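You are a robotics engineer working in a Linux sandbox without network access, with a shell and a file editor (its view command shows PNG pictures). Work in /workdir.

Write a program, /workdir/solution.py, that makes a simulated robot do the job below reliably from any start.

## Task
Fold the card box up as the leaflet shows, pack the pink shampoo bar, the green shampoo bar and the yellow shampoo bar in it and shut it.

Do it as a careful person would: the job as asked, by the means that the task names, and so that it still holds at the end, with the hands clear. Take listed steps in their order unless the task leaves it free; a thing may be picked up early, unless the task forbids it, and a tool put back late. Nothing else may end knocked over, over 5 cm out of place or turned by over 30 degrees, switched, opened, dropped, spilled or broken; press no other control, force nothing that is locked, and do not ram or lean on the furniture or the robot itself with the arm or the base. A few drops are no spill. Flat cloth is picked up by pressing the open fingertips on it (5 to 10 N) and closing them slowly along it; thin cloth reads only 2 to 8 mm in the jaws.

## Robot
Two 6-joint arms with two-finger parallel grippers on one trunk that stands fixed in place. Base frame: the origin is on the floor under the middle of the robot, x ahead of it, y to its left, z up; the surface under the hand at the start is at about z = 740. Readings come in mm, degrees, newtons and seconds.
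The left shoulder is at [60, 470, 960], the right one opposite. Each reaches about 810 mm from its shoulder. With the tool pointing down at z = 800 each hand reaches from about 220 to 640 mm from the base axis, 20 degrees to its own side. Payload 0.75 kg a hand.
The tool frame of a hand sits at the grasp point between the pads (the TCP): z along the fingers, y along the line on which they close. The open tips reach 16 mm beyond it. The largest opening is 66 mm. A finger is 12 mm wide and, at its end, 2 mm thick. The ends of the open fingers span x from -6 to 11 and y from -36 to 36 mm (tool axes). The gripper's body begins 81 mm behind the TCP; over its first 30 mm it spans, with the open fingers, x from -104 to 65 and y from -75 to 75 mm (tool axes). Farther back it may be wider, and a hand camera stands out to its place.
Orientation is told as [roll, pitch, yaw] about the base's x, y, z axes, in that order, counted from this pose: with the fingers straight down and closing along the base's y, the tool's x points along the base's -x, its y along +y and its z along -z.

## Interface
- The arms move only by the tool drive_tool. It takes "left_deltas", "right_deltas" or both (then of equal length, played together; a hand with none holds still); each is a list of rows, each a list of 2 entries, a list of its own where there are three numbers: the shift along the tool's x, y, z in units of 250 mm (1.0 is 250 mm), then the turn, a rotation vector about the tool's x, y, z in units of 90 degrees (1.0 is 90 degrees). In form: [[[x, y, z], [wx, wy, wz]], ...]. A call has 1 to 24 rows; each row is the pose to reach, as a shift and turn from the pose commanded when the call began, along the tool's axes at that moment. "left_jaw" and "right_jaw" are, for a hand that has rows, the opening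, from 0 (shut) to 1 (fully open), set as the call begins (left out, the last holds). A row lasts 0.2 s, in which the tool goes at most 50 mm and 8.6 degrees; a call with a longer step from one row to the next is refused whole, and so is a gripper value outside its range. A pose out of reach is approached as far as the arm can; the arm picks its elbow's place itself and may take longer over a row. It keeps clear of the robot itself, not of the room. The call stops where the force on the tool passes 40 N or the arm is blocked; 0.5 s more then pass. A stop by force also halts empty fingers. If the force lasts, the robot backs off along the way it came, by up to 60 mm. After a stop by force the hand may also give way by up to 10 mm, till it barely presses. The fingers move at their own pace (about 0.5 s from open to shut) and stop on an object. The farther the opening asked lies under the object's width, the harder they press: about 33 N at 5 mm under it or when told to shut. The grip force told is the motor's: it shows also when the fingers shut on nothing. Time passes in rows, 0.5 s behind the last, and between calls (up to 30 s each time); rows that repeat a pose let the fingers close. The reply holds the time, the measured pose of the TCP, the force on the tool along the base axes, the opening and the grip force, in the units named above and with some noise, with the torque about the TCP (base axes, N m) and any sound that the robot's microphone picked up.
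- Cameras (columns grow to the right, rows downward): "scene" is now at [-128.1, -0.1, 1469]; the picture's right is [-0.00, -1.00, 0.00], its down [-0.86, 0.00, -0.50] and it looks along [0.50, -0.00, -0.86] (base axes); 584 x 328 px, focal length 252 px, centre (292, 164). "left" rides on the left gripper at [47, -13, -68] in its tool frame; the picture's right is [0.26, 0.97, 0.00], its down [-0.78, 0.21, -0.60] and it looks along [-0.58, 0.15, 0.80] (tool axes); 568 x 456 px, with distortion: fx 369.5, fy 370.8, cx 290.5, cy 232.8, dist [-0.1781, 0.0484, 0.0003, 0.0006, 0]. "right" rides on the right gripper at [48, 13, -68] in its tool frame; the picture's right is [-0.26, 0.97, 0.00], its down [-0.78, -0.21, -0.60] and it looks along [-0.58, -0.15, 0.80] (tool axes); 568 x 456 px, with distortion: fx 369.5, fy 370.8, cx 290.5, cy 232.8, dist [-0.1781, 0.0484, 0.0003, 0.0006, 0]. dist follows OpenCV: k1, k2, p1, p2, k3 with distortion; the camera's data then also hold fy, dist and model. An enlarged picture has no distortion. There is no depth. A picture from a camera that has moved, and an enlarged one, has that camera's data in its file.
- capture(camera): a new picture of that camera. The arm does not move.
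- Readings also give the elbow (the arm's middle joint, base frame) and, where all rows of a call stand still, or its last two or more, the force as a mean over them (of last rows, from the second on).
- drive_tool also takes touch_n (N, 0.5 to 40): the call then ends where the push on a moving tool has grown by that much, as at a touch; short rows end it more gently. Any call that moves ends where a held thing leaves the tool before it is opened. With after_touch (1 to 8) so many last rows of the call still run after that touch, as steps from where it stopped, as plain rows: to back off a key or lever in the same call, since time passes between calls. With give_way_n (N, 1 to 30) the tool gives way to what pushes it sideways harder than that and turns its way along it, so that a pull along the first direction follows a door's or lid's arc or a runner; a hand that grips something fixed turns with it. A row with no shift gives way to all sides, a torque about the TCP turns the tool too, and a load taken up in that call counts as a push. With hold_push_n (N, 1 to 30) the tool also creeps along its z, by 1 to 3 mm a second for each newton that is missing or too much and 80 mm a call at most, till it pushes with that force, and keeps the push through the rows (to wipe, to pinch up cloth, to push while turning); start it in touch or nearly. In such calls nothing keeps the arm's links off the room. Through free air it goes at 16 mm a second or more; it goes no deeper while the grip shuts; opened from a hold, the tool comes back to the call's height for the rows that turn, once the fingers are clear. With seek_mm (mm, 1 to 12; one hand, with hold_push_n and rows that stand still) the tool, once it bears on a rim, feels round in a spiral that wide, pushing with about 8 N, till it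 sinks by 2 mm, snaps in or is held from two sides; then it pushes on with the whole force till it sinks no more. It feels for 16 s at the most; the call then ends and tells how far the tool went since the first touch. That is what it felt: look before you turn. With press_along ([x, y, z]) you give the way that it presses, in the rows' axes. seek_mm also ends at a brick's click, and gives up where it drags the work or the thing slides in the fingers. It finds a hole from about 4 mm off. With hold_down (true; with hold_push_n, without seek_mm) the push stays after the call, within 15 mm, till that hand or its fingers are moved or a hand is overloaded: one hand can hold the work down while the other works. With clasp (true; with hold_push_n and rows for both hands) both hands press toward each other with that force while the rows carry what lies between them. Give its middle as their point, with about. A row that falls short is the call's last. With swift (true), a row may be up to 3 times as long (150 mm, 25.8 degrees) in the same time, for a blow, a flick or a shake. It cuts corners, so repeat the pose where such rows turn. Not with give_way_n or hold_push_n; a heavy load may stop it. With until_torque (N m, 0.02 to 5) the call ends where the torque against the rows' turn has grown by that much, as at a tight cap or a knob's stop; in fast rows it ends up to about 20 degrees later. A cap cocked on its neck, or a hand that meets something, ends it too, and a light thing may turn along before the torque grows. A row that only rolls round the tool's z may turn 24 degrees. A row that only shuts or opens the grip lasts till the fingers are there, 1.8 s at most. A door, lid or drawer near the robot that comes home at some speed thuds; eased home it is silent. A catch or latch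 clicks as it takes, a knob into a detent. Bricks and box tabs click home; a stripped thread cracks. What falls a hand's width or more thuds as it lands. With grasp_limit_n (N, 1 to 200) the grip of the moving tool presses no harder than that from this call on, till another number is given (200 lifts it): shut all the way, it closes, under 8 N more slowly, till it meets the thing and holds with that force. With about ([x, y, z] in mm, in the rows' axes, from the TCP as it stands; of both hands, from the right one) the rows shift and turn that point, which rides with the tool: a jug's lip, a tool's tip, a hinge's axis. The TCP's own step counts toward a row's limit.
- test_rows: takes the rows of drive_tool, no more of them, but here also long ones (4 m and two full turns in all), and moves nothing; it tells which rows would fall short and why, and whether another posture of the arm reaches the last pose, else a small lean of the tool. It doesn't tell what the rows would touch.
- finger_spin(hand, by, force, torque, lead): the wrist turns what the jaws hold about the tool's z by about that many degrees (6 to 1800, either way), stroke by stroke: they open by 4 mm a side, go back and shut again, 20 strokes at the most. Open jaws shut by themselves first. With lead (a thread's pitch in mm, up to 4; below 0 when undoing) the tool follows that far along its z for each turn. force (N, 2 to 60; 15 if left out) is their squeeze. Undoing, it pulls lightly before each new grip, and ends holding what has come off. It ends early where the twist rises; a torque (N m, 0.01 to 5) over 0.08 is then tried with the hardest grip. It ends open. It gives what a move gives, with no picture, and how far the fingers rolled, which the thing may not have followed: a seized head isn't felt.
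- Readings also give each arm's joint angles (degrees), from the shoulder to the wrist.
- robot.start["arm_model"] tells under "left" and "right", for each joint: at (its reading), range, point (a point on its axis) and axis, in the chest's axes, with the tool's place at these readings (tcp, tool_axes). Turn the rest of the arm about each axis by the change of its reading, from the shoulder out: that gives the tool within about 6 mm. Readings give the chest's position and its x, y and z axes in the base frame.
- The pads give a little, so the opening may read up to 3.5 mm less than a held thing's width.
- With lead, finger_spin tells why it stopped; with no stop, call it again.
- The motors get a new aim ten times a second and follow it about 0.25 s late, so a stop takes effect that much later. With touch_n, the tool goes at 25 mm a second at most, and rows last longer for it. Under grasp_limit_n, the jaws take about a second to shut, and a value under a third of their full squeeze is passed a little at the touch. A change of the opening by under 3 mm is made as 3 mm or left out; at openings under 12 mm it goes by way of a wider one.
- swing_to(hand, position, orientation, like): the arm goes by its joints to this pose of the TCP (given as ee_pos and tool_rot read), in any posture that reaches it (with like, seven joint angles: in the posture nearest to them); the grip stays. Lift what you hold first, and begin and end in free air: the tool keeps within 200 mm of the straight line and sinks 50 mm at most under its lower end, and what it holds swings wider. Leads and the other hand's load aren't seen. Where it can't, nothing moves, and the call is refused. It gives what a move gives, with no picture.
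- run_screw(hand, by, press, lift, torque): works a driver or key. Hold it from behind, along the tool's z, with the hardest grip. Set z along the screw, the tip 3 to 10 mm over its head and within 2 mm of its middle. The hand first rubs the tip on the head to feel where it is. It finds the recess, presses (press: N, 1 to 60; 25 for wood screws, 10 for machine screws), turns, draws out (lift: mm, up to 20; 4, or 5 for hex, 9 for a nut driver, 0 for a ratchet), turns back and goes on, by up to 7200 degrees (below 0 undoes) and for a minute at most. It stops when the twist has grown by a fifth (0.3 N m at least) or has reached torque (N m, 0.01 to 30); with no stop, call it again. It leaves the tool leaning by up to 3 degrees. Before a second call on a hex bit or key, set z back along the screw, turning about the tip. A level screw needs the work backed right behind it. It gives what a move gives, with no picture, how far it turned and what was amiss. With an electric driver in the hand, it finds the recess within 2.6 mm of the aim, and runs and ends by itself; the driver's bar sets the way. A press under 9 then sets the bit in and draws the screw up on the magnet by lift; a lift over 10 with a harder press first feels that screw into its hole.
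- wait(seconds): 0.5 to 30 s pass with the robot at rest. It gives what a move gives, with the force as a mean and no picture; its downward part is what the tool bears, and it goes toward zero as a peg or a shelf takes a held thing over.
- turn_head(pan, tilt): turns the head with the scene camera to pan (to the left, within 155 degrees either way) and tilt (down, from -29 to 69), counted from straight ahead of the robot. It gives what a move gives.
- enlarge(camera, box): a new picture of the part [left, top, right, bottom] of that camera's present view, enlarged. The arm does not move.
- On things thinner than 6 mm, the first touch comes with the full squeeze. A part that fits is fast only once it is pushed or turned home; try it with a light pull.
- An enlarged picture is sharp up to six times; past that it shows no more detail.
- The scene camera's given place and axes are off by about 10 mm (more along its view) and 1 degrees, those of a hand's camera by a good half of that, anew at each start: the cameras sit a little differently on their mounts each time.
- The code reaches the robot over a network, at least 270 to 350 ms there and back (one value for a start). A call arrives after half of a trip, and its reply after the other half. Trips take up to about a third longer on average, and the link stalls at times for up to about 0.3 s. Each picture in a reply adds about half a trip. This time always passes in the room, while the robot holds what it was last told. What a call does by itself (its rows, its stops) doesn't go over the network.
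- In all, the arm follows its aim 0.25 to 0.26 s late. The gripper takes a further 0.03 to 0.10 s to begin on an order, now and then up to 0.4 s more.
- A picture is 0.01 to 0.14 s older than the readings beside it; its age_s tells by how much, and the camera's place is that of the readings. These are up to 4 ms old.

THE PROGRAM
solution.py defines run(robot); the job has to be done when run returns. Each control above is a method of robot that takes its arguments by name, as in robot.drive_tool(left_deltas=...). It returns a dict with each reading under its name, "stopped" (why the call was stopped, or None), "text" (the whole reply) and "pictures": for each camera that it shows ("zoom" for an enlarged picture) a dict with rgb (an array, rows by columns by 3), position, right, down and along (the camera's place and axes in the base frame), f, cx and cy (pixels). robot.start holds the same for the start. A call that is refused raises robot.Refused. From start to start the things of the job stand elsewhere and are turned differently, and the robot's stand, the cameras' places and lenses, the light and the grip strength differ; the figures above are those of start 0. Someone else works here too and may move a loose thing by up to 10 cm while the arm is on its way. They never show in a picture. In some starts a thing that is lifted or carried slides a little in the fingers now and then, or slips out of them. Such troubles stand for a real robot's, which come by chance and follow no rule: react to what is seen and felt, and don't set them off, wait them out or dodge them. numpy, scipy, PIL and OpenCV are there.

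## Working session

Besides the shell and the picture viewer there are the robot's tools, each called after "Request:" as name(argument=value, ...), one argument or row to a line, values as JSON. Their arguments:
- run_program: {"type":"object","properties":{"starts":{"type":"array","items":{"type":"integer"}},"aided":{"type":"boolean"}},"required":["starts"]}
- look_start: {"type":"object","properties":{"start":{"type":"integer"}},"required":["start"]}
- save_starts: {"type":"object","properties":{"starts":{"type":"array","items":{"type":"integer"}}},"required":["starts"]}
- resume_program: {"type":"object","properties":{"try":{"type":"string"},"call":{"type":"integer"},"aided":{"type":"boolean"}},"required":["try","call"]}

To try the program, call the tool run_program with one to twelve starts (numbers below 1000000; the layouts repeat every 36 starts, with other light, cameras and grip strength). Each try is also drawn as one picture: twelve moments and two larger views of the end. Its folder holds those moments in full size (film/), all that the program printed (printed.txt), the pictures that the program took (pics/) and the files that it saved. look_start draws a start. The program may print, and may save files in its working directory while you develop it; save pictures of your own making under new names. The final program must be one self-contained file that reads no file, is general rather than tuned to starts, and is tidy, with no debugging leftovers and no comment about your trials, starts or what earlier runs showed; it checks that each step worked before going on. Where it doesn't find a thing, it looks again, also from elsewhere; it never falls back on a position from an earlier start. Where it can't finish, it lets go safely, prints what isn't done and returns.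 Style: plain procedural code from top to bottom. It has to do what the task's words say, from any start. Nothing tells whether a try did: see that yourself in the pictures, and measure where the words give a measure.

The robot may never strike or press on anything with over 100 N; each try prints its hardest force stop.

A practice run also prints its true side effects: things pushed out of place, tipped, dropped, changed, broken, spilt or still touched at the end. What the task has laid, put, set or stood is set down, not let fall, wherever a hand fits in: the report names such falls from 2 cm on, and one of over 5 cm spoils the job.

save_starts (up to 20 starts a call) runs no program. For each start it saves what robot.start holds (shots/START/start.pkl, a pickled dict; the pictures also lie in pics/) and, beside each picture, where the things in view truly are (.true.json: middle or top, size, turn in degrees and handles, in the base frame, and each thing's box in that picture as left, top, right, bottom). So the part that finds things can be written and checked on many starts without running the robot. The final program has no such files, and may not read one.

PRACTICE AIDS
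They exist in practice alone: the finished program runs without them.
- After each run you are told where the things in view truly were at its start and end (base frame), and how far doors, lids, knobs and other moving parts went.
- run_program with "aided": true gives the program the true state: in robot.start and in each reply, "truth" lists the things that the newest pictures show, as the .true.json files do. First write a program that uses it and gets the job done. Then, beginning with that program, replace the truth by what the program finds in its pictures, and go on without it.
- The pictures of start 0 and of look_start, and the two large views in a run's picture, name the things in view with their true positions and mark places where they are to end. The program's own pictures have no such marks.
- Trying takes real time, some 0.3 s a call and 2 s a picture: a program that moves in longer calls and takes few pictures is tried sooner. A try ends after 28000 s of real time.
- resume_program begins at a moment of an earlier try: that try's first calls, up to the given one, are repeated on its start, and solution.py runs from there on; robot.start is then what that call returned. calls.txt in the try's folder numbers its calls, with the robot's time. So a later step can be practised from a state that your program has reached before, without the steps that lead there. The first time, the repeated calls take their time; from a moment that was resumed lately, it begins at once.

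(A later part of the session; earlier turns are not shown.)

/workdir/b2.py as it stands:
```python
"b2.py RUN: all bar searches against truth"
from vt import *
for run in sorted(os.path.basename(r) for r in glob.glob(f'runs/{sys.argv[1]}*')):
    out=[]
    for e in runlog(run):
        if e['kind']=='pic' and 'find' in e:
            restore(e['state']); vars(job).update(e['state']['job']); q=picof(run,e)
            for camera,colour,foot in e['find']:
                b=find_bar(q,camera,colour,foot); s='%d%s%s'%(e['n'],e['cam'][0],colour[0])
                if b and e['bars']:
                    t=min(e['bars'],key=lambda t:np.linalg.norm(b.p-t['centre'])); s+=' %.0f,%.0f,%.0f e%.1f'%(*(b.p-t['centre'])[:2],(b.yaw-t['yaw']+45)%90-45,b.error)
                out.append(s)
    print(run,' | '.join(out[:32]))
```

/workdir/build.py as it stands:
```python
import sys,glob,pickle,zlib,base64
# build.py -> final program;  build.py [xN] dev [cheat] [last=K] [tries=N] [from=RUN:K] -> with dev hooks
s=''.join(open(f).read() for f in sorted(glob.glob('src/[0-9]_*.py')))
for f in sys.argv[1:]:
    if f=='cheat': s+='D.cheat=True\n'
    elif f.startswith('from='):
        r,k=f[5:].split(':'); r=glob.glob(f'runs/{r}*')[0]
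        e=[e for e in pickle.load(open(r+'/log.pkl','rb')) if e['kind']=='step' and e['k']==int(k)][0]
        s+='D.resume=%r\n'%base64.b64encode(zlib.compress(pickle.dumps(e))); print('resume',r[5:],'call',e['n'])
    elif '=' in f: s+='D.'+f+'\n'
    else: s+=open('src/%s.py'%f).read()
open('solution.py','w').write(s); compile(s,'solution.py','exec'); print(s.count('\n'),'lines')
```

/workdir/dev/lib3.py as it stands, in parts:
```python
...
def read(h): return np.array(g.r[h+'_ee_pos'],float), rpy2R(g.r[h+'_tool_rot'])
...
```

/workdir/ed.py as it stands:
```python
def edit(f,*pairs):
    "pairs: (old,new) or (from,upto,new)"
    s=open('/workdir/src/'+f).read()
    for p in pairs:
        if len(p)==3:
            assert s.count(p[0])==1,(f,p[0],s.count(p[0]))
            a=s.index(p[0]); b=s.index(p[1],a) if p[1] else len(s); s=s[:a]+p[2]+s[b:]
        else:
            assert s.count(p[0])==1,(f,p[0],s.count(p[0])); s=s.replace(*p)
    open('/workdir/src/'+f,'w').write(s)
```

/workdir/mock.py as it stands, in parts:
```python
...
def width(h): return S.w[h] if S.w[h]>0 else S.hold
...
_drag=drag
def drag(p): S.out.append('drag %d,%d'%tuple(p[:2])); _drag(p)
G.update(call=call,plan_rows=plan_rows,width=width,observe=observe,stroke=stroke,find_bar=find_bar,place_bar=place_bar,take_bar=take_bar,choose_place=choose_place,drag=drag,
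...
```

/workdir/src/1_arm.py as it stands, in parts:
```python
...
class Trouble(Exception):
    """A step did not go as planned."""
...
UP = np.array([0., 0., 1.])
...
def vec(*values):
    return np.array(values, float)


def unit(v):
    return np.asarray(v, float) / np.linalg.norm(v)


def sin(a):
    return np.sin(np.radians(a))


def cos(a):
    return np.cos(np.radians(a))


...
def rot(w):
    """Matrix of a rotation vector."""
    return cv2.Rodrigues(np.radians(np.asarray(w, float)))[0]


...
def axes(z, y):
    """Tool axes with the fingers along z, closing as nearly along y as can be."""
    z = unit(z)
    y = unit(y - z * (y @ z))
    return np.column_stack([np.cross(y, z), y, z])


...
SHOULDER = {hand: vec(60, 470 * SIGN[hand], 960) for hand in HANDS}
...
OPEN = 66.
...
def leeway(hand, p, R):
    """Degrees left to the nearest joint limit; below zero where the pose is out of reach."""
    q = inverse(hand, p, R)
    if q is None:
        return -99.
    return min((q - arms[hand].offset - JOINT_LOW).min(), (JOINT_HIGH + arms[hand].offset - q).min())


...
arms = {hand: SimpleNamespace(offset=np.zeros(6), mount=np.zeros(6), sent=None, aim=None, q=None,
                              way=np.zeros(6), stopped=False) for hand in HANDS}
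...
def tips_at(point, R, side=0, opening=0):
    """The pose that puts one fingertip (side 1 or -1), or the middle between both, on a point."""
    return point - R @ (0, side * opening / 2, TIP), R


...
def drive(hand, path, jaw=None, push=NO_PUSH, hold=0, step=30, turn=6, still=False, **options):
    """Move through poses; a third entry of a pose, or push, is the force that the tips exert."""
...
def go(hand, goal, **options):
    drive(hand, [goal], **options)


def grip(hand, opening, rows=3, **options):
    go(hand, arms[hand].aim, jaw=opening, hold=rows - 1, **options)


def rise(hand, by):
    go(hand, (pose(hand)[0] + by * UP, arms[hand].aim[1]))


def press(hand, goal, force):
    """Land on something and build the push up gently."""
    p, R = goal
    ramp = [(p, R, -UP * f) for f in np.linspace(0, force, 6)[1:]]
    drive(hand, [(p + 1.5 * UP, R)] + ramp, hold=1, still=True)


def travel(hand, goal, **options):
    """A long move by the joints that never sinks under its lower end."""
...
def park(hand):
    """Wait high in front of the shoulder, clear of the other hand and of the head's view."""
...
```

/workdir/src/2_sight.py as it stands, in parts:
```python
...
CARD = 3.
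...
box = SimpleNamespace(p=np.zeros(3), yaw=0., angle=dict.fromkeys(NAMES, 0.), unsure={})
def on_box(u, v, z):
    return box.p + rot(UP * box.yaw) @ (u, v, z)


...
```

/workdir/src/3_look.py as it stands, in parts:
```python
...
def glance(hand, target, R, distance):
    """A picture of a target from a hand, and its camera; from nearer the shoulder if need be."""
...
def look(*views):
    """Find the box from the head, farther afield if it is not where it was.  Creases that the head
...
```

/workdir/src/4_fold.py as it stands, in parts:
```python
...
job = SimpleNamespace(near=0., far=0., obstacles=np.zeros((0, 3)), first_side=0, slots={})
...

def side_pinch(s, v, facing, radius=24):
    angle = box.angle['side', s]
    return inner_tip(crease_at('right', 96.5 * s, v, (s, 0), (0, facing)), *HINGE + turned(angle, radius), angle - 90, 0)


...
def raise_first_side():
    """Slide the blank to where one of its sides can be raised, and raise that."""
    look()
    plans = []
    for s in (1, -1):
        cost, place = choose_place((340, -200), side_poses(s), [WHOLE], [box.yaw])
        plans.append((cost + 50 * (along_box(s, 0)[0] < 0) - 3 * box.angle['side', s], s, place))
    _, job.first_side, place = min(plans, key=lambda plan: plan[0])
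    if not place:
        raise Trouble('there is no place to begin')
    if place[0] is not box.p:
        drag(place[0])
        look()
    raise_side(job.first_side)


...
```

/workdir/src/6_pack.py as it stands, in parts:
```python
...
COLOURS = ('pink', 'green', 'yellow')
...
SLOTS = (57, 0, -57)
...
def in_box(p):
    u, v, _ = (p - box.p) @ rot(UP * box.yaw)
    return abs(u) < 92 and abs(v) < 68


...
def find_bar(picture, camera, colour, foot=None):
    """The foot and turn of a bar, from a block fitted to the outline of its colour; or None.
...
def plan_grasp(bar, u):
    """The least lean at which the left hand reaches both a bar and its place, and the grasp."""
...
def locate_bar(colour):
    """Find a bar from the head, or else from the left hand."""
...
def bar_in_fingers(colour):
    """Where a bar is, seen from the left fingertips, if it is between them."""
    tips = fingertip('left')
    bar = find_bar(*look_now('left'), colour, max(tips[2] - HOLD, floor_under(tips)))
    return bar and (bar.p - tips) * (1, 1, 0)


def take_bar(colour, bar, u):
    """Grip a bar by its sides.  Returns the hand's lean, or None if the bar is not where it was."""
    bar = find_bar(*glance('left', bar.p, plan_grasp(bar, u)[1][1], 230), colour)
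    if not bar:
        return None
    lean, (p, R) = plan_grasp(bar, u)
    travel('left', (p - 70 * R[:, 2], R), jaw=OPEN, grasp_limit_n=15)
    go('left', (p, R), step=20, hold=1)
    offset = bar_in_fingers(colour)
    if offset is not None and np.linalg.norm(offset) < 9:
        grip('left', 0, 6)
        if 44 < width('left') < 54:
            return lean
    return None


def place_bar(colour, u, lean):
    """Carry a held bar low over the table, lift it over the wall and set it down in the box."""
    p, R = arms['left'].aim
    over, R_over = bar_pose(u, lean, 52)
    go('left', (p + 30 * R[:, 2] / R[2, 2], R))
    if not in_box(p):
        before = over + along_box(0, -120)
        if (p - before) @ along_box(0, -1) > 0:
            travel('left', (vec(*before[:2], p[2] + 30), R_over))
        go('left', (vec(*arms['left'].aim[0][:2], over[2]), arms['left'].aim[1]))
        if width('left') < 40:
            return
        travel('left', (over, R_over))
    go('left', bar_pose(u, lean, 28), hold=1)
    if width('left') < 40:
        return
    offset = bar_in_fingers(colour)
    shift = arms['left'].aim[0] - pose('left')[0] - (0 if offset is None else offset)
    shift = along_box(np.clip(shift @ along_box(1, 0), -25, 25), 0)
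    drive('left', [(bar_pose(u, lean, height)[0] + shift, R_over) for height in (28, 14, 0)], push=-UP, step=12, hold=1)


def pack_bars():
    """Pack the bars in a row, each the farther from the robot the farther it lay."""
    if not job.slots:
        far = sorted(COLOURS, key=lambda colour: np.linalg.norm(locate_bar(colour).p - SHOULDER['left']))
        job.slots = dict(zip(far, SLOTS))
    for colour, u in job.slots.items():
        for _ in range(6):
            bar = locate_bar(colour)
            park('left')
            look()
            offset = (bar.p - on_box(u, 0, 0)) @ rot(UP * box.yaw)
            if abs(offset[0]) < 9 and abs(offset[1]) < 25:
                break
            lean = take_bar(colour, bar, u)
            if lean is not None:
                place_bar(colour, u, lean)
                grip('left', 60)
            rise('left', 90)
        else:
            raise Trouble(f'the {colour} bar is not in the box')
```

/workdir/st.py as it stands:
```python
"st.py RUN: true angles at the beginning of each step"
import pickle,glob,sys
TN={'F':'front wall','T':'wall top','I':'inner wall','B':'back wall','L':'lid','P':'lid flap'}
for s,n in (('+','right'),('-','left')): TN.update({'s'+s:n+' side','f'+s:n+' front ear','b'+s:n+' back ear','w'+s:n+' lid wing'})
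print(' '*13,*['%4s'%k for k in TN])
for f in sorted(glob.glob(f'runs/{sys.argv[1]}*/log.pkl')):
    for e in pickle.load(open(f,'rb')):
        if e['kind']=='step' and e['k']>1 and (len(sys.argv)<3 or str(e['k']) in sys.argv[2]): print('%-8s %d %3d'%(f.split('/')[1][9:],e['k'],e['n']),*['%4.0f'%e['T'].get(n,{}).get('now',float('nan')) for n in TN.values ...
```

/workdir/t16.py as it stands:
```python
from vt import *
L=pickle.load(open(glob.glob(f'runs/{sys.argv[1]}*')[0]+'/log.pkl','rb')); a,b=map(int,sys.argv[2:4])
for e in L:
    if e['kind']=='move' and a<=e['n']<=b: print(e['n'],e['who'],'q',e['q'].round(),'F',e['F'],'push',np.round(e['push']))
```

```bash
cd /workdir; export OMP_NUM_THREADS=1 OPENBLAS_NUM_THREADS=1; cat > e1.py <<'E'
from ed import edit
edit('4_fold.py',
("def drag(p):","def side_pinch",'''def drag(hand, start, by):
    """Slide a thing over the table under a light press at a point of its top."""
    def tip(at):
        outward = (at - SHOULDER[hand]) * (1, 1, 0)
        lean = np.clip(np.linalg.norm(outward) / 6 - 75, 0, 26 if hand == 'right' else 42)
        return tips_at(at, axes(unit(outward) * sin(lean) - UP * cos(lean), np.cross(UP, outward)))

    travel(hand, tip(start + 72 * UP), jaw=0, grasp_limit_n=200)
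    go(hand, tip(start + 8 * UP))
    press(hand, tip(start), 7)
    drive(hand, [tip(at) for at in np.linspace(start, start + 1.05 * by, 6)[1:]], push=5 * unit(by) - 7 * UP,
          step=15, hold=1)
    rise(hand, 90)


'''),
("        drag(place[0])\n","        drag('right', on_box(0, 20, CARD), place[0] - box.p)\n        box.p = place[0]\n"))
edit('6_pack.py',
("def take_bar(","def place_bar",'''def take_bar(colour, grasp):
    """Grip a bar by its sides, unless it is no longer where it was."""
    p, R = grasp
    travel('left', (p - 70 * R[:, 2], R), jaw=OPEN, grasp_limit_n=15)
    go('left', grasp, step=20, hold=1)
    offset = bar_in_fingers(colour)
    if offset is None or np.linalg.norm(offset) > 9:
        return False
    grip('left', 0, 6)
    return holds_bar()


def holds_bar():
    return 42 < width('left') < 55


'''),
("""        if width('left') < 40:
            return
        travel""","""        if not holds_bar():
            return
        travel"""),
("""    if width('left') < 40:
        return
    offset""","""    if not holds_bar():
        return
    offset"""),
("def pack_bars():",None,'''def pack_bar(colour, u):
    """Put a bar in its place, and again until a close look shows it there."""
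    for _ in range(7):
        bar = locate_bar(colour)
        park('left')
        look()
        lean, grasp = plan_grasp(bar, u)
        if leeway('left', *grasp) < 2:
            drag('left', bar.p + 22 * UP, 75 * unit((job.obstacles.mean(0) - bar.p) * (1, 1, 0)))
            continue
        bar = find_bar(*glance('left', bar.p, grasp[1], 230), colour)
        if not bar:
            continue
        if np.all(np.abs((bar.p - on_box(u, 0, 0)) @ rot(UP * box.yaw))[:2] < (7, 25)):
            return
        lean, grasp = plan_grasp(bar, u)
        if take_bar(colour, grasp):
            try:
                place_bar(colour, u, lean)
            except Trouble:
                rise('left', 25)
                drive('left', [(vec(*grasp[0][:2], arms['left'].aim[0][2]), grasp[1]), grasp], hold=1)
        grip('left', 60)
        rise('left', 90)
    raise Trouble(f'the {colour} bar is not in its place')


def pack_bars():
    """Pack the bars in a row, each the farther from the robot the farther it lay."""
    if not job.slots:
        far = sorted(COLOURS, key=lambda colour: np.linalg.norm(locate_bar(colour).p - SHOULDER['left']))
        job.slots = dict(zip(far, SLOTS))
    for colour, u in job.slots.items():
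        pack_bar(colour, u)
    for colour in COLOURS:
        if not in_box(locate_bar(colour).p):
            raise Trouble(f'the {colour} bar is not in the box')
'''))
E
python3 e1.py; python3 - <<'E'
s=open('/workdir/mock.py').read()
s=s.replace("def drag(p): S.out.append('drag %d,%d'%tuple(p[:2])); _drag(p)","""def drag(h,a,by):
    S.out.append('drag %d,%d'%tuple((a+by)[:2])); _drag(h,a,by)
    for b in S.bars.values():
        if h=='left' and np.linalg.norm((b.p-a)[:2])<5: b.p=b.p+by""")
open('/workdir/mock.py','w').write(s)
E
time python3 mock.py 31 33 7 8 27; python3 build.py dev tries=5
```

```text
31 314,-134,2 near 170 far 512 | drag 340,-219 | 390,-220,-10 | 370,-220,0 | . | 350,-100,0 | . | 410,-90,0 | 380,-110,0 | 340,-60,0 | l0 l12 drag 582,106 l24 drag 450,-7 l24 drag 450,-7 l24 drag 450,-7 FAIL the yellow bar is not in its place ['pack_bars', 'pack_bar']
33 424,-173,-22 near 219 far 605 | drag 332,-218 | 400,-220,0 | . | . | 350,-100,0 | . | 410,-90,0 | 380,-110,0 | 340,-60,0 | l0 l8 l32 drag 443,0 l24 drag 443,0 l24 drag 443,0 l24 FAIL the pink bar is not in its place ['pack_bars', 'pack_bar']
7 339,-206,-20 near 140 far 518 | | 390,-220,-10 | 370,-220,0 | . | 350,-100,0 | . | 410,-90,0 | 380,-110,0 | 340,-60,0 | l0 l8 l24 | OK
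8 400,9,-8 near 241 far 565 | drag 337,-219 | 400,-220,0 | . | . | 350,-100,0 | . | 410,-90,0 | 380,-110,0 | 340,-60,0 | l0 l8 l24 | OK
27 398,-26,8 near 244 far 568 | drag 342,-219 | 400,-220,0 | . | . | 350,-100,0 | . | 410,-90,0 | 380,-110,0 | 340,-60,0 | l0 l8 l24 | OK
1890 lines
real	0m44.040s
user	0m43.957s
sys	0m0.048s
```

```bash
cd /workdir; export OMP_NUM_THREADS=1 OPENBLAS_NUM_THREADS=1; python3 - <<'E'
from ed import edit
edit('6_pack.py',("if leeway('left', *grasp) < 2:","if leeway('left', *grasp) < 2 and not in_box(bar.p):"))
E
python3 mock.py 31 33; python3 build.py dev tries=5
```

```text
31 314,-134,2 near 170 far 512 | drag 340,-219 | 390,-220,-10 | 370,-220,0 | . | 350,-100,0 | . | 410,-90,0 | 380,-110,0 | 340,-60,0 | l0 l12 drag 582,106 l24 | OK
33 424,-173,-22 near 219 far 605 | drag 332,-218 | 400,-220,0 | . | . | 350,-100,0 | . | 410,-90,0 | 380,-110,0 | 340,-60,0 | l0 l8 l32 | OK
1890 lines
```

Request:
run_program(
  starts=[15,31,1,7,8,17,28,33],
  aided=true,
)

```text
start 15: the program ran to its end; ended at 2266 s after 1076 calls; force stops 0; side effects: none; picture: runs/084_start15/film.png
truly, at the start (base frame, mm): card box middle [452.0, -86.0, 741.0], turned -150.0 degrees; shampoo bar middle [377.0, 173.0, 759.0], turned -80.0 degrees; card box inside top [453.0, -88.0, 743.0], turned -150.0 degrees; shampoo bar middle [467.0, 179.0, 759.0], turned -94.0 degrees; shampoo bar middle [556.0, 186.0, 759.0], turned -83.0 degrees; card box right front ear middle [301.0, -61.0, 741.0], turned to -0.0 degrees (shut 90.0, open 0.0); card box right side middle [348.0, -145.0, 741.0], turned to 0.0 degrees (shut 90.0, open 0.0); drying board middle [467.0, 179.0, 744.0], turned -86.0 degrees; card box front wall middle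 [405.0, -4.0, 741.0], turned to -0.0 degrees (shut 90.0, open 0.0); card box wall top middle [393.0, 18.0, 741.0], turned to -0.0 degrees (shut 90.0, open 0.0); card box inner wall middle [380.0, 41.0, 741.0], turned to 0.0 degrees (shut 90.0, open 0.0); card box right back ear middle [395.0, -226.0, 741.0], turned to 0.0 degrees (shut 90.0, open 0.0); card box left front ear middle [508.0, 57.0, 741.0], turned to -0.0 degrees (shut 90.0, open 0.0); card box back wall middle [498.0, -168.0, 741.0], turned to -0.0 degrees (shut 90.0, open 0.0); card box left side middle [556.0, -27.0, 741.0], turned to 0.0 degrees (shut 90.0, open 0.0); card box right lid wing middle [449.0, -302.0, 741.0], turned to 0.0 degrees (shut 90.0, open 0.0)
truly, at the end (base frame, mm): card box middle [353.0, -56.0, 741.0], turned 180.0 degrees; shampoo bar middle [294.0, -51.0, 754.0], turned 0.0 degrees; card box inside top [353.0, -58.0, 743.0], turned 180.0 degrees; shampoo bar middle [348.0, -56.0, 754.0], turned -92.0 degrees; shampoo bar middle [413.0, -56.0, 754.0], turned -89.0 degrees; drying board middle [466.0, 180.0, 744.0], turned -86.0 degrees; card box back wall middle [353.0, -129.0, 764.0], turned to 87.4 degrees (shut 90.0, open 0.0); card box right back ear middle [282.0, -124.0, 764.0], turned to 89.8 degrees (shut 90.0, open 0.0)
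truly, parts that move: card box right front ear turns from 90 (shut) to 0 (open) degrees: -0 at the start, -22.2 to 155.4 on the way, 89.6 at the end; card box right side turns from 90 (shut) to 0 (open) degrees: 0 at the start, 0 to 145.7 on the way, 88.8 at the end; card box front wall turns from 90 (shut) to 0 (open) degrees: -0 at the start, -0.6 to 90.7 on the way, 89.3 at the end; card box wall top turns from 90 (shut) to 0 (open) degrees: -0 at the start, -0.1 to 118.4 on the way, 88.6 at the end; card box inner wall turns from 90 (shut) to 0 (open) degrees: 0 at the start, -1.3 to 108.6 on the way, 90.5 at the end; card box right back ear turns from 90 (shut) to 0 (open) degrees: 0 at the start, -22.6 to 160.7 on the way, 89.8 at the end; card box left front ear turns from 90 (shut) to 0 (open) degrees: -0 at the start, -17.5 to 156 on the way, 89.6 at the end; card box back wall turns from 90 (shut) to 0 (open) degrees: -0 at the start, -0.7 to 90.7 on the way, 87.4 at the end
Trying to pack the bars: the green bar is not in its place.
Trying to pack the bars: the yellow bar is not in its place.
The box is folded, packed and shut.

start 31: the program ran to its end; ended at 1731 s after 758 calls; force stops 0; side effects: none; picture: runs/084_start31/film.png
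truly, at the start (base frame, mm): card box middle [314.0, -134.0, 741.0], turned -178.0 degrees; shampoo bar middle [480.0, 88.0, 759.0], turned -74.0 degrees; card box inside top [314.0, -136.0, 743.0], turned -178.0 degrees; shampoo bar middle [569.0, 104.0, 759.0], turned -88.0 degrees; shampoo bar middle [657.0, 119.0, 759.0], turned -77.0 degrees; card box left side middle [433.0, -131.0, 741.0], turned to 0.0 degrees (shut 90.0, open 0.0); card box left back ear middle [435.0, -225.0, 741.0], turned to 0.0 degrees (shut 90.0, open 0.0); card box back wall middle [317.0, -228.0, 741.0], turned to -0.0 degrees (shut 90.0, open 0.0); card box left front ear middle [430.0, -34.0, 741.0], turned to -0.0 degrees (shut 90.0, open 0.0); card box front wall middle [312.0, -40.0, 741.0], turned to -0.0 degrees (shut 90.0, open 0.0); card box inner wall middle [310.0, 11.0, 741.0], turned to 0.0 degrees (shut 90.0, open 0.0); card box left lid wing middle [428.0, -317.0, 741.0], turned to 0.0 degrees (shut 90.0, open 0.0); card box lid middle [319.0, -317.0, 741.0], turned to 0.0 degrees (shut 90.0, open 0.0); card box wall top middle [311.0, -14.0, 741.0], turned to -0.0 degrees (shut 90.0, open 0.0); box leaflet middle [677.0, -230.0, 873.0], turned -83.0 degrees; card box lid flap middle [321.0, -402.0, 741.0], turned to 0.0 degrees (shut 90.0, open 0.0)
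truly, at the end (base frame, mm): card box middle [349.0, -61.0, 741.0], turned 179.0 degrees; shampoo bar middle [292.0, -56.0, 754.0], turned -1.0 degrees; card box inside top [349.0, -63.0, 743.0], turned 179.0 degrees; shampoo bar middle [347.0, -58.0, 754.0], turned -91.0 degrees; shampoo bar middle [657.0, 119.0, 759.0], turned -77.0 degrees; card box lid flap middle [345.0, -278.0, 864.0], turned to 50.4 degrees (shut 90.0, open 0.0); card box right lid wing middle [256.0, -214.0, 823.0], turned to 94.7 degrees (shut 90.0, open 0.0); card box lid middle [346.0, -223.0, 807.0], turned to -1.2 degrees (shut 90.0, open 0.0); card box left lid wing middle [437.0, -217.0, 823.0], turned to 95.5 degrees (shut 90.0, open 0.0); card box back wall middle [347.0, -151.0, 755.0], turned to 36.8 degrees (shut 90.0, open 0.0); card box right back ear middle [276.0, -128.0, 764.0], turned to 90.1 degrees (shut 90.0, open 0.0); card box left back ear middle [419.0, -131.0, 764.0], turned to 90.6 degrees (shut 90.0, open 0.0)
truly, parts that move: card box left side turns from 90 (shut) to 0 (open) degrees: 0 at the start, 0 to 146.8 on the way, 88.8 at the end; card box left back ear turns from 90 (shut) to 0 (open) degrees: 0 at the start, -25.4 to 161.7 on the way, 90.6 at the end; card box back wall turns from 90 (shut) to 0 (open) degrees: -0 at the start, -0.6 to 36.8 on the way, 36.8 at the end; card box left front ear turns from 90 (shut) to 0 (open) degrees: -0 at the start, -24.9 to 155.7 on the way, 89.6 at the end; card box front wall turns from 90 (shut) to 0 (open) degrees: -0 at the start, -2.2 to 90.5 on the way, 89.4 at the end; card box inner wall turns from 90 (shut) to 0 (open) degrees: 0 at the start, -1.4 to 108.6 on the way, 98.2 at the end; card box left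 lid wing turns from 90 (shut) to 0 (open) degrees: 0 at the start, 0 to 161.6 on the way, 95.5 at the end; card box lid turns from 90 (shut) to 0 (open) degrees: 0 at the start, -1.6 to 13.6 on the way, -1.2 at the end
Trying to pack the bars: the left hand does not reach [644. 116. 768.].
Trying to pack the bars: the left hand does not reach [644. 116. 768.].
Trying to pack the bars: the left hand does not reach [644. 116. 768.].
Trying to pack the bars: the left hand does not reach [644. 116. 768.].
Not done: pack the bars, shut the lid.

start 1: the program ran to its end; ended at 1765 s after 784 calls; force stops 1, the hardest at 40 N; side effects: none; picture: runs/084_start1/film.png
truly, at the start (base frame, mm): card box middle [337.0, -182.0, 741.0], turned 177.0 degrees; shampoo bar middle [459.0, 251.0, 759.0], turned 154.0 degrees; card box inside top [337.0, -184.0, 743.0], turned 177.0 degrees; shampoo bar middle [411.0, 175.0, 759.0], turned 140.0 degrees; shampoo bar middle [363.0, 98.0, 759.0], turned 151.0 degrees; card box left side middle [456.0, -188.0, 741.0], turned to 0.0 degrees (shut 90.0, open 0.0); card box back wall middle [333.0, -276.0, 741.0], turned to -0.0 degrees (shut 90.0, open 0.0); card box left back ear middle [452.0, -281.0, 741.0], turned to 0.0 degrees (shut 90.0, open 0.0); drying board middle [411.0, 175.0, 744.0], turned 148.0 degrees; box leaflet middle [628.0, -239.0, 873.0], turned -97.0 degrees; card box front wall middle [341.0, -88.0, 741.0], turned to -0.0 degrees (shut 90.0, open 0.0); card box left front ear middle [460.0, -91.0, 741.0], turned to -0.0 degrees (shut 90.0, open 0.0); card box lid middle [329.0, -365.0, 741.0], turned to 0.0 degrees (shut 90.0, open 0.0); card box left lid wing middle [437.0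, -373.0, 741.0], turned to 0.0 degrees (shut 90.0, open 0.0); card box wall top middle [343.0, -62.0, 741.0], turned to -0.0 degrees (shut 90.0, open 0.0); card box right side middle [218.0, -177.0, 741.0], turned to 0.0 degrees (shut 90.0, open 0.0)
truly, at the end (base frame, mm): card box middle [346.0, -56.0, 741.0], turned -179.0 degrees; shampoo bar middle [292.0, -53.0, 754.0], turned -178.0 degrees; card box inside top [347.0, -57.0, 743.0], turned -179.0 degrees; shampoo bar middle [348.0, -54.0, 754.0], turned -180.0 degrees; shampoo bar middle [405.0, -56.0, 754.0], turned -176.0 degrees; drying board middle [411.0, 175.0, 744.0], turned 148.0 degrees; card box back wall middle [348.0, -128.0, 764.0], turned to 87.4 degrees (shut 90.0, open 0.0); card box right back ear middle [277.0, -126.0, 764.0], turned to 89.4 degrees (shut 90.0, open 0.0); box leaflet middle [630.0, -239.0, 873.0], turned -96.0 degrees
truly, parts that move: card box left side turns from 90 (shut) to 0 (open) degrees: 0 at the start, 0 to 147 on the way, 89.7 at the end; card box back wall turns from 90 (shut) to 0 (open) degrees: -0 at the start, -0.7 to 90.6 on the way, 87.4 at the end; card box left back ear turns from 90 (shut) to 0 (open) degrees: 0 at the start, -24.7 to 161.2 on the way, 89.5 at the end; card box front wall turns from 90 (shut) to 0 (open) degrees: -0 at the start, -2.9 to 90.8 on the way, 89.3 at the end; card box left front ear turns from 90 (shut) to 0 (open) degrees: -0 at the start, -24.4 to 156.6 on the way, 89.6 at the end; card box lid turns from 90 (shut) to 0 (open) degrees: 0 at the start, -1.6 to 95 on the way, 95 at the end; card box left lid wing turns from 90 (shut) to 0 (open) degrees: 0 at the start, 0 to 158.9 on the way, 92.8 at the end; card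 box wall top turns from 90 (shut) to 0 (open) degrees: -0 at the start, -0.1 to 119.4 on the way, 89 at the end
Trying to fold the near wing: the right hand was stopped: stopped in row 1 (right hand): the force on the tool passed its limit at 40 N (the readings are from after the stop); the commanded pose is now the measured one.
The box is folded, packed and shut.

start 7: the program ran to its end; ended at 1867 s after 841 calls; force stops 0; side effects: none; picture: runs/084_start7/film.png
truly, at the start (base frame, mm): card box middle [339.0, -206.0, 741.0], turned 160.0 degrees; shampoo bar middle [560.0, 63.0, 759.0], turned 5.0 degrees; card box inside top [338.0, -208.0, 743.0], turned 160.0 degrees; shampoo bar middle [561.0, 153.0, 759.0], turned -9.0 degrees; shampoo bar middle [562.0, 243.0, 759.0], turned 2.0 degrees; card box front wall middle [371.0, -118.0, 741.0], turned to -0.0 degrees (shut 90.0, open 0.0); card box wall top middle [380.0, -94.0, 741.0], turned to -0.0 degrees (shut 90.0, open 0.0); card box left side middle [451.0, -248.0, 741.0], turned to 0.0 degrees (shut 90.0, open 0.0); card box left front ear middle [484.0, -157.0, 741.0], turned to -0.0 degrees (shut 90.0, open 0.0); card box inner wall middle [389.0, -70.0, 741.0], turned to -0.0 degrees (shut 90.0, open 0.0); drying board middle [561.0, 153.0, 744.0], turned -1.0 degrees; card box back wall middle [306.0, -295.0, 741.0], turned to -0.0 degrees (shut 90.0, open 0.0); card box right side middle [227.0, -165.0, 741.0], turned to 0.0 degrees (shut 90.0, open 0.0); card box right front ear middle [261.0, -75.0, 741.0], turned to -0.0 degrees (shut 90.0, open 0.0); card box left back ear middle [418.0, -335.0, 741.0], turned to 0.0 degrees (shut 90.0, open 0.0); card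 box lid middle [276.0, -378.0, 741.0], turned to -0.0 degrees (shut 90.0, open 0.0)
truly, at the end (base frame, mm): card box middle [340.0, -59.0, 741.0], turned 179.0 degrees; card box inside top [340.0, -61.0, 743.0], turned 179.0 degrees; card box back wall middle [339.0, -132.0, 764.0], turned to 87.4 degrees (shut 90.0, open 0.0)
truly, parts that move: card box front wall turns from 90 (shut) to 0 (open) degrees: -0 at the start, -1 to 90.7 on the way, 89.4 at the end; card box wall top turns from 90 (shut) to 0 (open) degrees: -0 at the start, -0.2 to 118.8 on the way, 93.1 at the end; card box left side turns from 90 (shut) to 0 (open) degrees: 0 at the start, 0 to 148.3 on the way, 89.7 at the end; card box left front ear turns from 90 (shut) to 0 (open) degrees: -0 at the start, -28.1 to 155.6 on the way, 89.6 at the end; card box inner wall turns from 90 (shut) to 0 (open) degrees: -0 at the start, -1.3 to 110.4 on the way, 86 at the end; card box back wall turns from 90 (shut) to 0 (open) degrees: -0 at the start, -0.9 to 91.2 on the way, 87.4 at the end; card box right side turns from 90 (shut) to 0 (open) degrees: 0 at the start, 0 to 151.9 on the way, 89.7 at the end; card box right front ear turns from 90 (shut) to 0 (open) degrees: -0 at the start, -42.6 to 156.3 on the way, 89.6 at the end
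Trying to shut the lid: the lid does not stay shut.
The box is folded, packed and shut.

start 8: the program ran to its end; ended at 1793 s after 804 calls; force stops 2, the hardest at 45 N; side effects: none; picture: runs/084_start8/film.png
truly, at the start (base frame, mm): card box middle [400.0, 9.0, 741.0], turned 172.0 degrees; shampoo bar middle [300.0, 353.0, 759.0], turned -102.0 degrees; card box inside top [400.0, 7.0, 743.0], turned 172.0 degrees; shampoo bar middle [386.0, 325.0, 759.0], turned -116.0 degrees; shampoo bar middle [471.0, 297.0, 759.0], turned -105.0 degrees; card box right side middle [282.0, 26.0, 741.0], turned to 0.0 degrees (shut 90.0, open 0.0); card box right back ear middle [269.0, -66.0, 741.0], turned to 0.0 degrees (shut 90.0, open 0.0); card box right front ear middle [297.0, 122.0, 741.0], turned to -0.0 degrees (shut 90.0, open 0.0); drying board middle [386.0, 325.0, 744.0], turned -108.0 degrees; card box back wall middle [387.0, -84.0, 741.0], turned to -0.0 degrees (shut 90.0, open 0.0); card box front wall middle [414.0, 102.0, 741.0], turned to -0.0 degrees (shut 90.0, open 0.0); card box right lid wing middle [265.0, -159.0, 741.0], turned to 0.0 degrees (shut 90.0, open 0.0); card box wall top middle [418.0, 128.0, 741.0], turned to -0.0 degrees (shut 90.0, open 0.0); card box inner wall middle [422.0, 153.0, 741.0], turned to 0.0 degrees (shut 90.0, open 0.0); card box lid middle [374.0, -172.0, 741.0], turned to 0.0 degrees (shut 90.0, open 0.0); card box left side middle [518.0, -8.0, 741.0], turned to 0.0 degrees (shut 90.0, open 0.0)
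truly, at the end (base frame, mm): card box middle [312.0, 155.0, 741.0], turned 109.0 degrees; shampoo bar middle [255.0, 206.0, 754.0], turned -168.0 degrees; card box inside top [311.0, 154.0, 743.0], turned 109.0 degrees; shampoo bar middle [270.0, 145.0, 754.0], turned -165.0 degrees; shampoo bar middle [298.0, 84.0, 754.0], turned -159.0 degrees; card box right lid wing middle [222.0, 219.0, 838.0], turned to 96.6 degrees (shut 90.0, open 0.0); drying board middle [386.0, 325.0, 744.0], turned -108.0 degrees; card box right side middle [282.0, 246.0, 764.0], turned to 90.0 degrees (shut 90.0, open 0.0); card box right front ear middle [356.0, 241.0, 764.0], turned to 89.6 degrees (shut 90.0, open 0.0); card box lid flap middle [238.0, 130.0, 915.0], turned to -68.2 degrees (shut 90.0, open 0.0); card box wall top middle [377.0, 177.0, 787.0], turned to 86.1 degrees (shut 90.0, open 0.0); card box right back ear middle [224.0, 200.0, 764.0], turned to 87.3 degrees (shut 90.0, open 0.0); card box lid middle [234.0, 129.0, 840.0], turned to 56.4 degrees (shut 90.0, open 0.0); card box front wall middle [381.0, 178.0, 764.0], turned to 89.4 degrees (shut 90.0, open 0.0); card box inner wall middle [374.0, 175.0, 765.0], turned to 92.9 degrees (shut 90.0, open 0.0)
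truly, parts that move: card box right side turns from 90 (shut) to 0 (open) degrees: 0 at the start, 0 to 150.8 on the way, 90 at the end; card box right back ear turns from 90 (shut) to 0 (open) degrees: 0 at the start, -39.2 to 159.7 on the way, 87.3 at the end; card box right front ear turns from 90 (shut) to 0 (open) degrees: -0 at the start, -38.8 to 156.5 on the way, 89.6 at the end; card box back wall turns from 90 (shut) to 0 (open) degrees: -0 at the start, -0.7 to 86.4 on the way, 40.6 at the end; card box front wall turns from 90 (shut) to 0 (open) degrees: -0 at the start, -0.7 to 90.9 on the way, 89.4 at the end; card box right lid wing turns from 90 (shut) to 0 (open) degrees: 0 at the start, 0 to 166.8 on the way, 96.6 at the end; card box wall top turns from 90 (shut) to 0 (open) degrees: -0 at the start, -0.2 to 118.4 on the way, 86.1 at the end; card box inner wall turns from 90 (shut) to 0 (open) degrees: 0 at the start, -1.9 to 109.6 on the way, 92.9 at the end
Trying to shut the lid: the right hand was stopped: stopped in row 4 (right hand): the force on the tool passed its limit at 42 N (the readings are from after the stop); the commanded pose is now the measured one.
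Trying to shut the lid: the lid does not stay shut.
Trying to shut the lid: the right hand was stopped: stopped in row 3 (right hand): the force on the tool passed its limit at 45 N (the readings are from after the stop); the commanded pose is now the measured one.
Trying to shut the lid: the lid does not stay shut.
Not done: shut the lid.

start 17: the program ran to its end; ended at 2099 s after 926 calls; force stops 0; side effects: none; picture: runs/084_start17/film.png
truly, at the start (base frame, mm): card box middle [323.0, -81.0, 741.0], turned 10.0 degrees; shampoo bar middle [601.0, 309.0, 759.0], turned 120.0 degrees; card box inside top [323.0, -80.0, 743.0], turned 10.0 degrees; shampoo bar middle [519.0, 272.0, 759.0], turned 106.0 degrees; shampoo bar middle [437.0, 236.0, 759.0], turned 117.0 degrees; drying board middle [519.0, 272.0, 744.0], turned 114.0 degrees; card box back wall middle [307.0, 11.0, 741.0], turned to -0.0 degrees (shut 90.0, open 0.0); card box right side middle [440.0, -61.0, 741.0], turned to 0.0 degrees (shut 90.0, open 0.0); card box right back ear middle [424.0, 32.0, 741.0], turned to 0.0 degrees (shut 90.0, open 0.0); card box front wall middle [340.0, -174.0, 741.0], turned to -0.0 degrees (shut 90.0, open 0.0); card box left side middle [206.0, -102.0, 741.0], turned to 0.0 degrees (shut 90.0, open 0.0); card box wall top middle [344.0, -200.0, 741.0], turned to -0.0 degrees (shut 90.0, open 0.0); card box right front ear middle [457.0, -156.0, 741.0], turned to -0.0 degrees (shut 90.0, open 0.0); card box lid middle [291.0, 99.0, 741.0], turned to 0.0 degrees (shut 90.0, open 0.0); card box inner wall middle [348.0, -225.0, 741.0], turned to 0.0 degrees (shut 90.0, open 0.0); card box right lid wing middle [398.0,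 121.0, 741.0], turned to 0.0 degrees (shut 90.0, open 0.0)
truly, at the end (base frame, mm): card box middle [337.0, -59.0, 741.0], turned -180.0 degrees; shampoo bar middle [601.0, 309.0, 759.0], turned 120.0 degrees; card box inside top [337.0, -60.0, 743.0], turned -180.0 degrees; shampoo bar middle [519.0, 272.0, 759.0], turned 106.0 degrees; shampoo bar middle [279.0, -53.0, 754.0], turned 180.0 degrees; card box lid flap middle [339.0, -282.0, 856.0], turned to 49.7 degrees (shut 90.0, open 0.0); card box right lid wing middle [249.0, -218.0, 818.0], turned to 96.9 degrees (shut 90.0, open 0.0); card box lid middle [339.0, -224.0, 802.0], turned to -1.8 degrees (shut 90.0, open 0.0); card box left lid wing middle [430.0, -217.0, 818.0], turned to 92.3 degrees (shut 90.0, open 0.0); drying board middle [519.0, 272.0, 744.0], turned 114.0 degrees; card box back wall middle [338.0, -149.0, 754.0], turned to 34.2 degrees (shut 90.0, open 0.0); card box right back ear middle [267.0, -127.0, 764.0], turned to 90.3 degrees (shut 90.0, open 0.0)
truly, parts that move: card box back wall turns from 90 (shut) to 0 (open) degrees: -0 at the start, -0.6 to 34.2 on the way, 34.2 at the end; card box right side turns from 90 (shut) to 0 (open) degrees: 0 at the start, 0 to 147.6 on the way, 89.1 at the end; card box right back ear turns from 90 (shut) to 0 (open) degrees: 0 at the start, -38 to 160.6 on the way, 90.3 at the end; card box front wall turns from 90 (shut) to 0 (open) degrees: -0 at the start, -0.7 to 90.8 on the way, 89.3 at the end; card box left side turns from 90 (shut) to 0 (open) degrees: 0 at the start, 0 to 147.4 on the way, 89.1 at the end; card box wall top turns from 90 (shut) to 0 (open) degrees: -0 at the start, -0.2 to 121.1 on the way, 88.7 at the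 end; card box right front ear turns from 90 (shut) to 0 (open) degrees: -0 at the start, -27.6 to 155.6 on the way, 89.6 at the end; card box lid turns from 90 (shut) to 0 (open) degrees: 0 at the start, -1.8 to 13.6 on the way, -1.8 at the end
Trying to pack the bars: the yellow bar is not in its place.
Trying to pack the bars: the yellow bar is not in its place.
Trying to pack the bars: the yellow bar is not in its place.
Trying to pack the bars: the yellow bar is not in its place.
Not done: pack the bars, shut the lid.

start 28: the program ran to its end; ended at 2342 s after 1072 calls; force stops 1, the hardest at 40 N; side effects: none; picture: runs/084_start28/film.png
truly, at the start (base frame, mm): card box middle [438.0, -121.0, 741.0], turned -179.0 degrees; shampoo bar middle [568.0, 295.0, 759.0], turned 173.0 degrees; card box inside top [438.0, -122.0, 743.0], turned -179.0 degrees; shampoo bar middle [549.0, 207.0, 759.0], turned 159.0 degrees; shampoo bar middle [529.0, 119.0, 759.0], turned 170.0 degrees; card box right side middle [319.0, -123.0, 741.0], turned to 0.0 degrees (shut 90.0, open 0.0); card box right front ear middle [317.0, -26.0, 741.0], turned to -0.0 degrees (shut 90.0, open 0.0); card box right back ear middle [321.0, -216.0, 741.0], turned to 0.0 degrees (shut 90.0, open 0.0); card box front wall middle [436.0, -26.0, 741.0], turned to -0.0 degrees (shut 90.0, open 0.0); card box back wall middle [440.0, -215.0, 741.0], turned to -0.0 degrees (shut 90.0, open 0.0); card box wall top middle [436.0, 0.0, 741.0], turned to -0.0 degrees (shut 90.0, open 0.0); card box inner wall middle [435.0, 25.0, 741.0], turned to 0.0 degrees (shut 90.0, open 0.0); card box right lid wing middle [332.0, -309.0, 741.0], turned to 0.0 degrees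 (shut 90.0, open 0.0); card box lid middle [441.0, -304.0, 741.0], turned to 0.0 degrees (shut 90.0, open 0.0); card box left side middle [557.0, -119.0, 741.0], turned to 0.0 degrees (shut 90.0, open 0.0); card box left front ear middle [555.0, -22.0, 741.0], turned to -0.0 degrees (shut 90.0, open 0.0)
truly, at the end (base frame, mm): card box middle [372.0, -68.0, 741.0], turned 179.0 degrees; shampoo bar middle [315.0, -60.0, 754.0], turned -179.0 degrees; card box inside top [372.0, -70.0, 743.0], turned 179.0 degrees; shampoo bar middle [366.0, -68.0, 754.0], turned 179.0 degrees; shampoo bar middle [437.0, -72.0, 754.0], turned 179.0 degrees; card box lid flap middle [370.0, -287.0, 863.0], turned to 47.0 degrees (shut 90.0, open 0.0); card box right lid wing middle [279.0, -222.0, 821.0], turned to 93.2 degrees (shut 90.0, open 0.0); card box lid middle [370.0, -231.0, 806.0], turned to 1.4 degrees (shut 90.0, open 0.0); card box left lid wing middle [461.0, -224.0, 821.0], turned to 95.6 degrees (shut 90.0, open 0.0); card box back wall middle [371.0, -158.0, 754.0], turned to 34.4 degrees (shut 90.0, open 0.0); card box right back ear middle [300.0, -135.0, 764.0], turned to 90.9 degrees (shut 90.0, open 0.0); drying board middle [549.0, 207.0, 744.0], turned 167.0 degrees
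truly, parts that move: card box right side turns from 90 (shut) to 0 (open) degrees: 0 at the start, 0 to 149 on the way, 89.3 at the end; card box right front ear turns from 90 (shut) to 0 (open) degrees: -0 at the start, -31.7 to 154.9 on the way, 89.6 at the end; card box right back ear turns from 90 (shut) to 0 (open) degrees: 0 at the start, -32.2 to 160.7 on the way, 90.9 at the end; card box front wall turns from 90 (shut) to 0 (open) degrees: -0 at the start, -0.7 to 90.7 on the way, 89.4 at the end; card box back wall turns from 90 (shut) to 0 (open) degrees: -0 at the start, -0.8 to 34.4 on the way, 34.4 at the end; card box wall top turns from 90 (shut) to 0 (open) degrees: -0 at the start, -0.2 to 116.6 on the way, 82.2 at the end; card box inner wall turns from 90 (shut) to 0 (open) degrees: 0 at the start, -1.3 to 110.9 on the way, 96.8 at the end; card box right lid wing turns from 90 (shut) to 0 (open) degrees: 0 at the start, 0 to 158.4 on the way, 93.2 at the end
Trying to pack the bars: the left hand was stopped: stopped in row 2 (left hand): the force on the tool passed its limit at 40 N (the readings are from after the stop); the commanded pose is now the measured one.
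Trying to pack the bars: the left hand does not reach [433. -69. 877.].
Trying to pack the bars: the yellow bar is not in its place.
Trying to pack the bars: the yellow bar is not in its place.
Not done: pack the bars, shut the lid.

start 33: the program ran to its end; ended at 1948 s after 883 calls; force stops 1, the hardest at 41 N; side effects: none; picture: runs/084_start33/film.png
truly, at the start (base frame, mm): card box middle [424.0, -173.0, 741.0], turned 158.0 degrees; shampoo bar middle [638.0, 146.0, 759.0], turned 102.0 degrees; card box inside top [424.0, -175.0, 743.0], turned 158.0 degrees; shampoo bar middle [548.0, 136.0, 759.0], turned 88.0 degrees; shampoo bar middle [459.0, 127.0, 759.0], turned 99.0 degrees; card box right side middle [313.0, -129.0, 741.0], turned to 0.0 degrees (shut 90.0, open 0.0); card box right front ear middle [349.0, -39.0, 741.0], turned to -0.0 degrees (shut 90.0, open 0.0); card box right back ear middle [279.0, -216.0, 741.0], turned to 0.0 degrees (shut 90.0, open 0.0); card box front wall middle [459.0, -86.0, 741.0], turned to -0.0 degrees (shut 90.0, open 0.0); card box back wall middle [389.0, -261.0, 741.0], turned to -0.0 degrees (shut 90.0, open 0.0); card box wall top middle [469.0, -62.0, 741.0], turned to -0.0 degrees (shut 90.0, open 0.0); card box inner wall middle [478.0, -38.0, 741.0], turned to 0.0 degrees (shut 90.0, open 0.0); card box right lid wing middle [254.0, -306.0, 741.0], turned to 0.0 degrees (shut 90.0, open 0.0); drying board middle [548.0, 136.0, 744.0], turned 96.0 degrees; card box lid middle [356.0, -344.0, 741.0], turned to -0.0 degrees (shut 90.0, open 0.0); card box left side middle [535.0, -217.0, 741.0], turned to 0.0 degrees (shut 90.0, open 0.0)
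truly, at the end (base frame, mm): card box middle [341.0, -44.0, 742.0], turned -177.0 degrees; shampoo bar middle [401.0, -43.0, 754.0], turned 93.0 degrees; card box inside top [341.0, -46.0, 743.0], turned -177.0 degrees; shampoo bar middle [333.0, -43.0, 754.0], turned 91.0 degrees; shampoo bar middle [282.0, -45.0, 754.0], turned -178.0 degrees; card box back wall middle [344.0, -117.0, 764.0], turned to 87.3 degrees (shut 90.0, open 0.0); card box right back ear middle [273.0, -116.0, 764.0], turned to 89.4 degrees (shut 90.0, open 0.0)
truly, parts that move: card box right side turns from 90 (shut) to 0 (open) degrees: 0 at the start, 0 to 152.5 on the way, 90 at the end; card box right front ear turns from 90 (shut) to 0 (open) degrees: -0 at the start, -45.4 to 155.6 on the way, 89.6 at the end; card box right back ear turns from 90 (shut) to 0 (open) degrees: 0 at the start, -45.9 to 162.3 on the way, 89.4 at the end; card box front wall turns from 90 (shut) to 0 (open) degrees: -0 at the start, -2.3 to 90.7 on the way, 89.4 at the end; card box back wall turns from 90 (shut) to 0 (open) degrees: -0 at the start, -0.7 to 90.8 on the way, 87.3 at the end; card box wall top turns from 90 (shut) to 0 (open) degrees: -0 at the start, -0.2 to 117.2 on the way, 95.1 at the end; card box inner wall turns from 90 (shut) to 0 (open) degrees: 0 at the start, -1.7 to 109.2 on the way, 84 at the end; card box right lid wing turns from 90 (shut) to 0 (open) degrees: 0 at the start, 0 to 161.2 on the way, 94.1 at the end
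Trying to raise the other side: the right hand was stopped: stopped in row 2 (right hand): the force on the tool passed its limit at 41 N (the readings are from after the stop); the commanded pose is now the measured one.
Trying to pack the bars: the yellow bar is not in its place.
Trying to pack the bars: the yellow bar is not in its place.
The box is folded, packed and shut.
```

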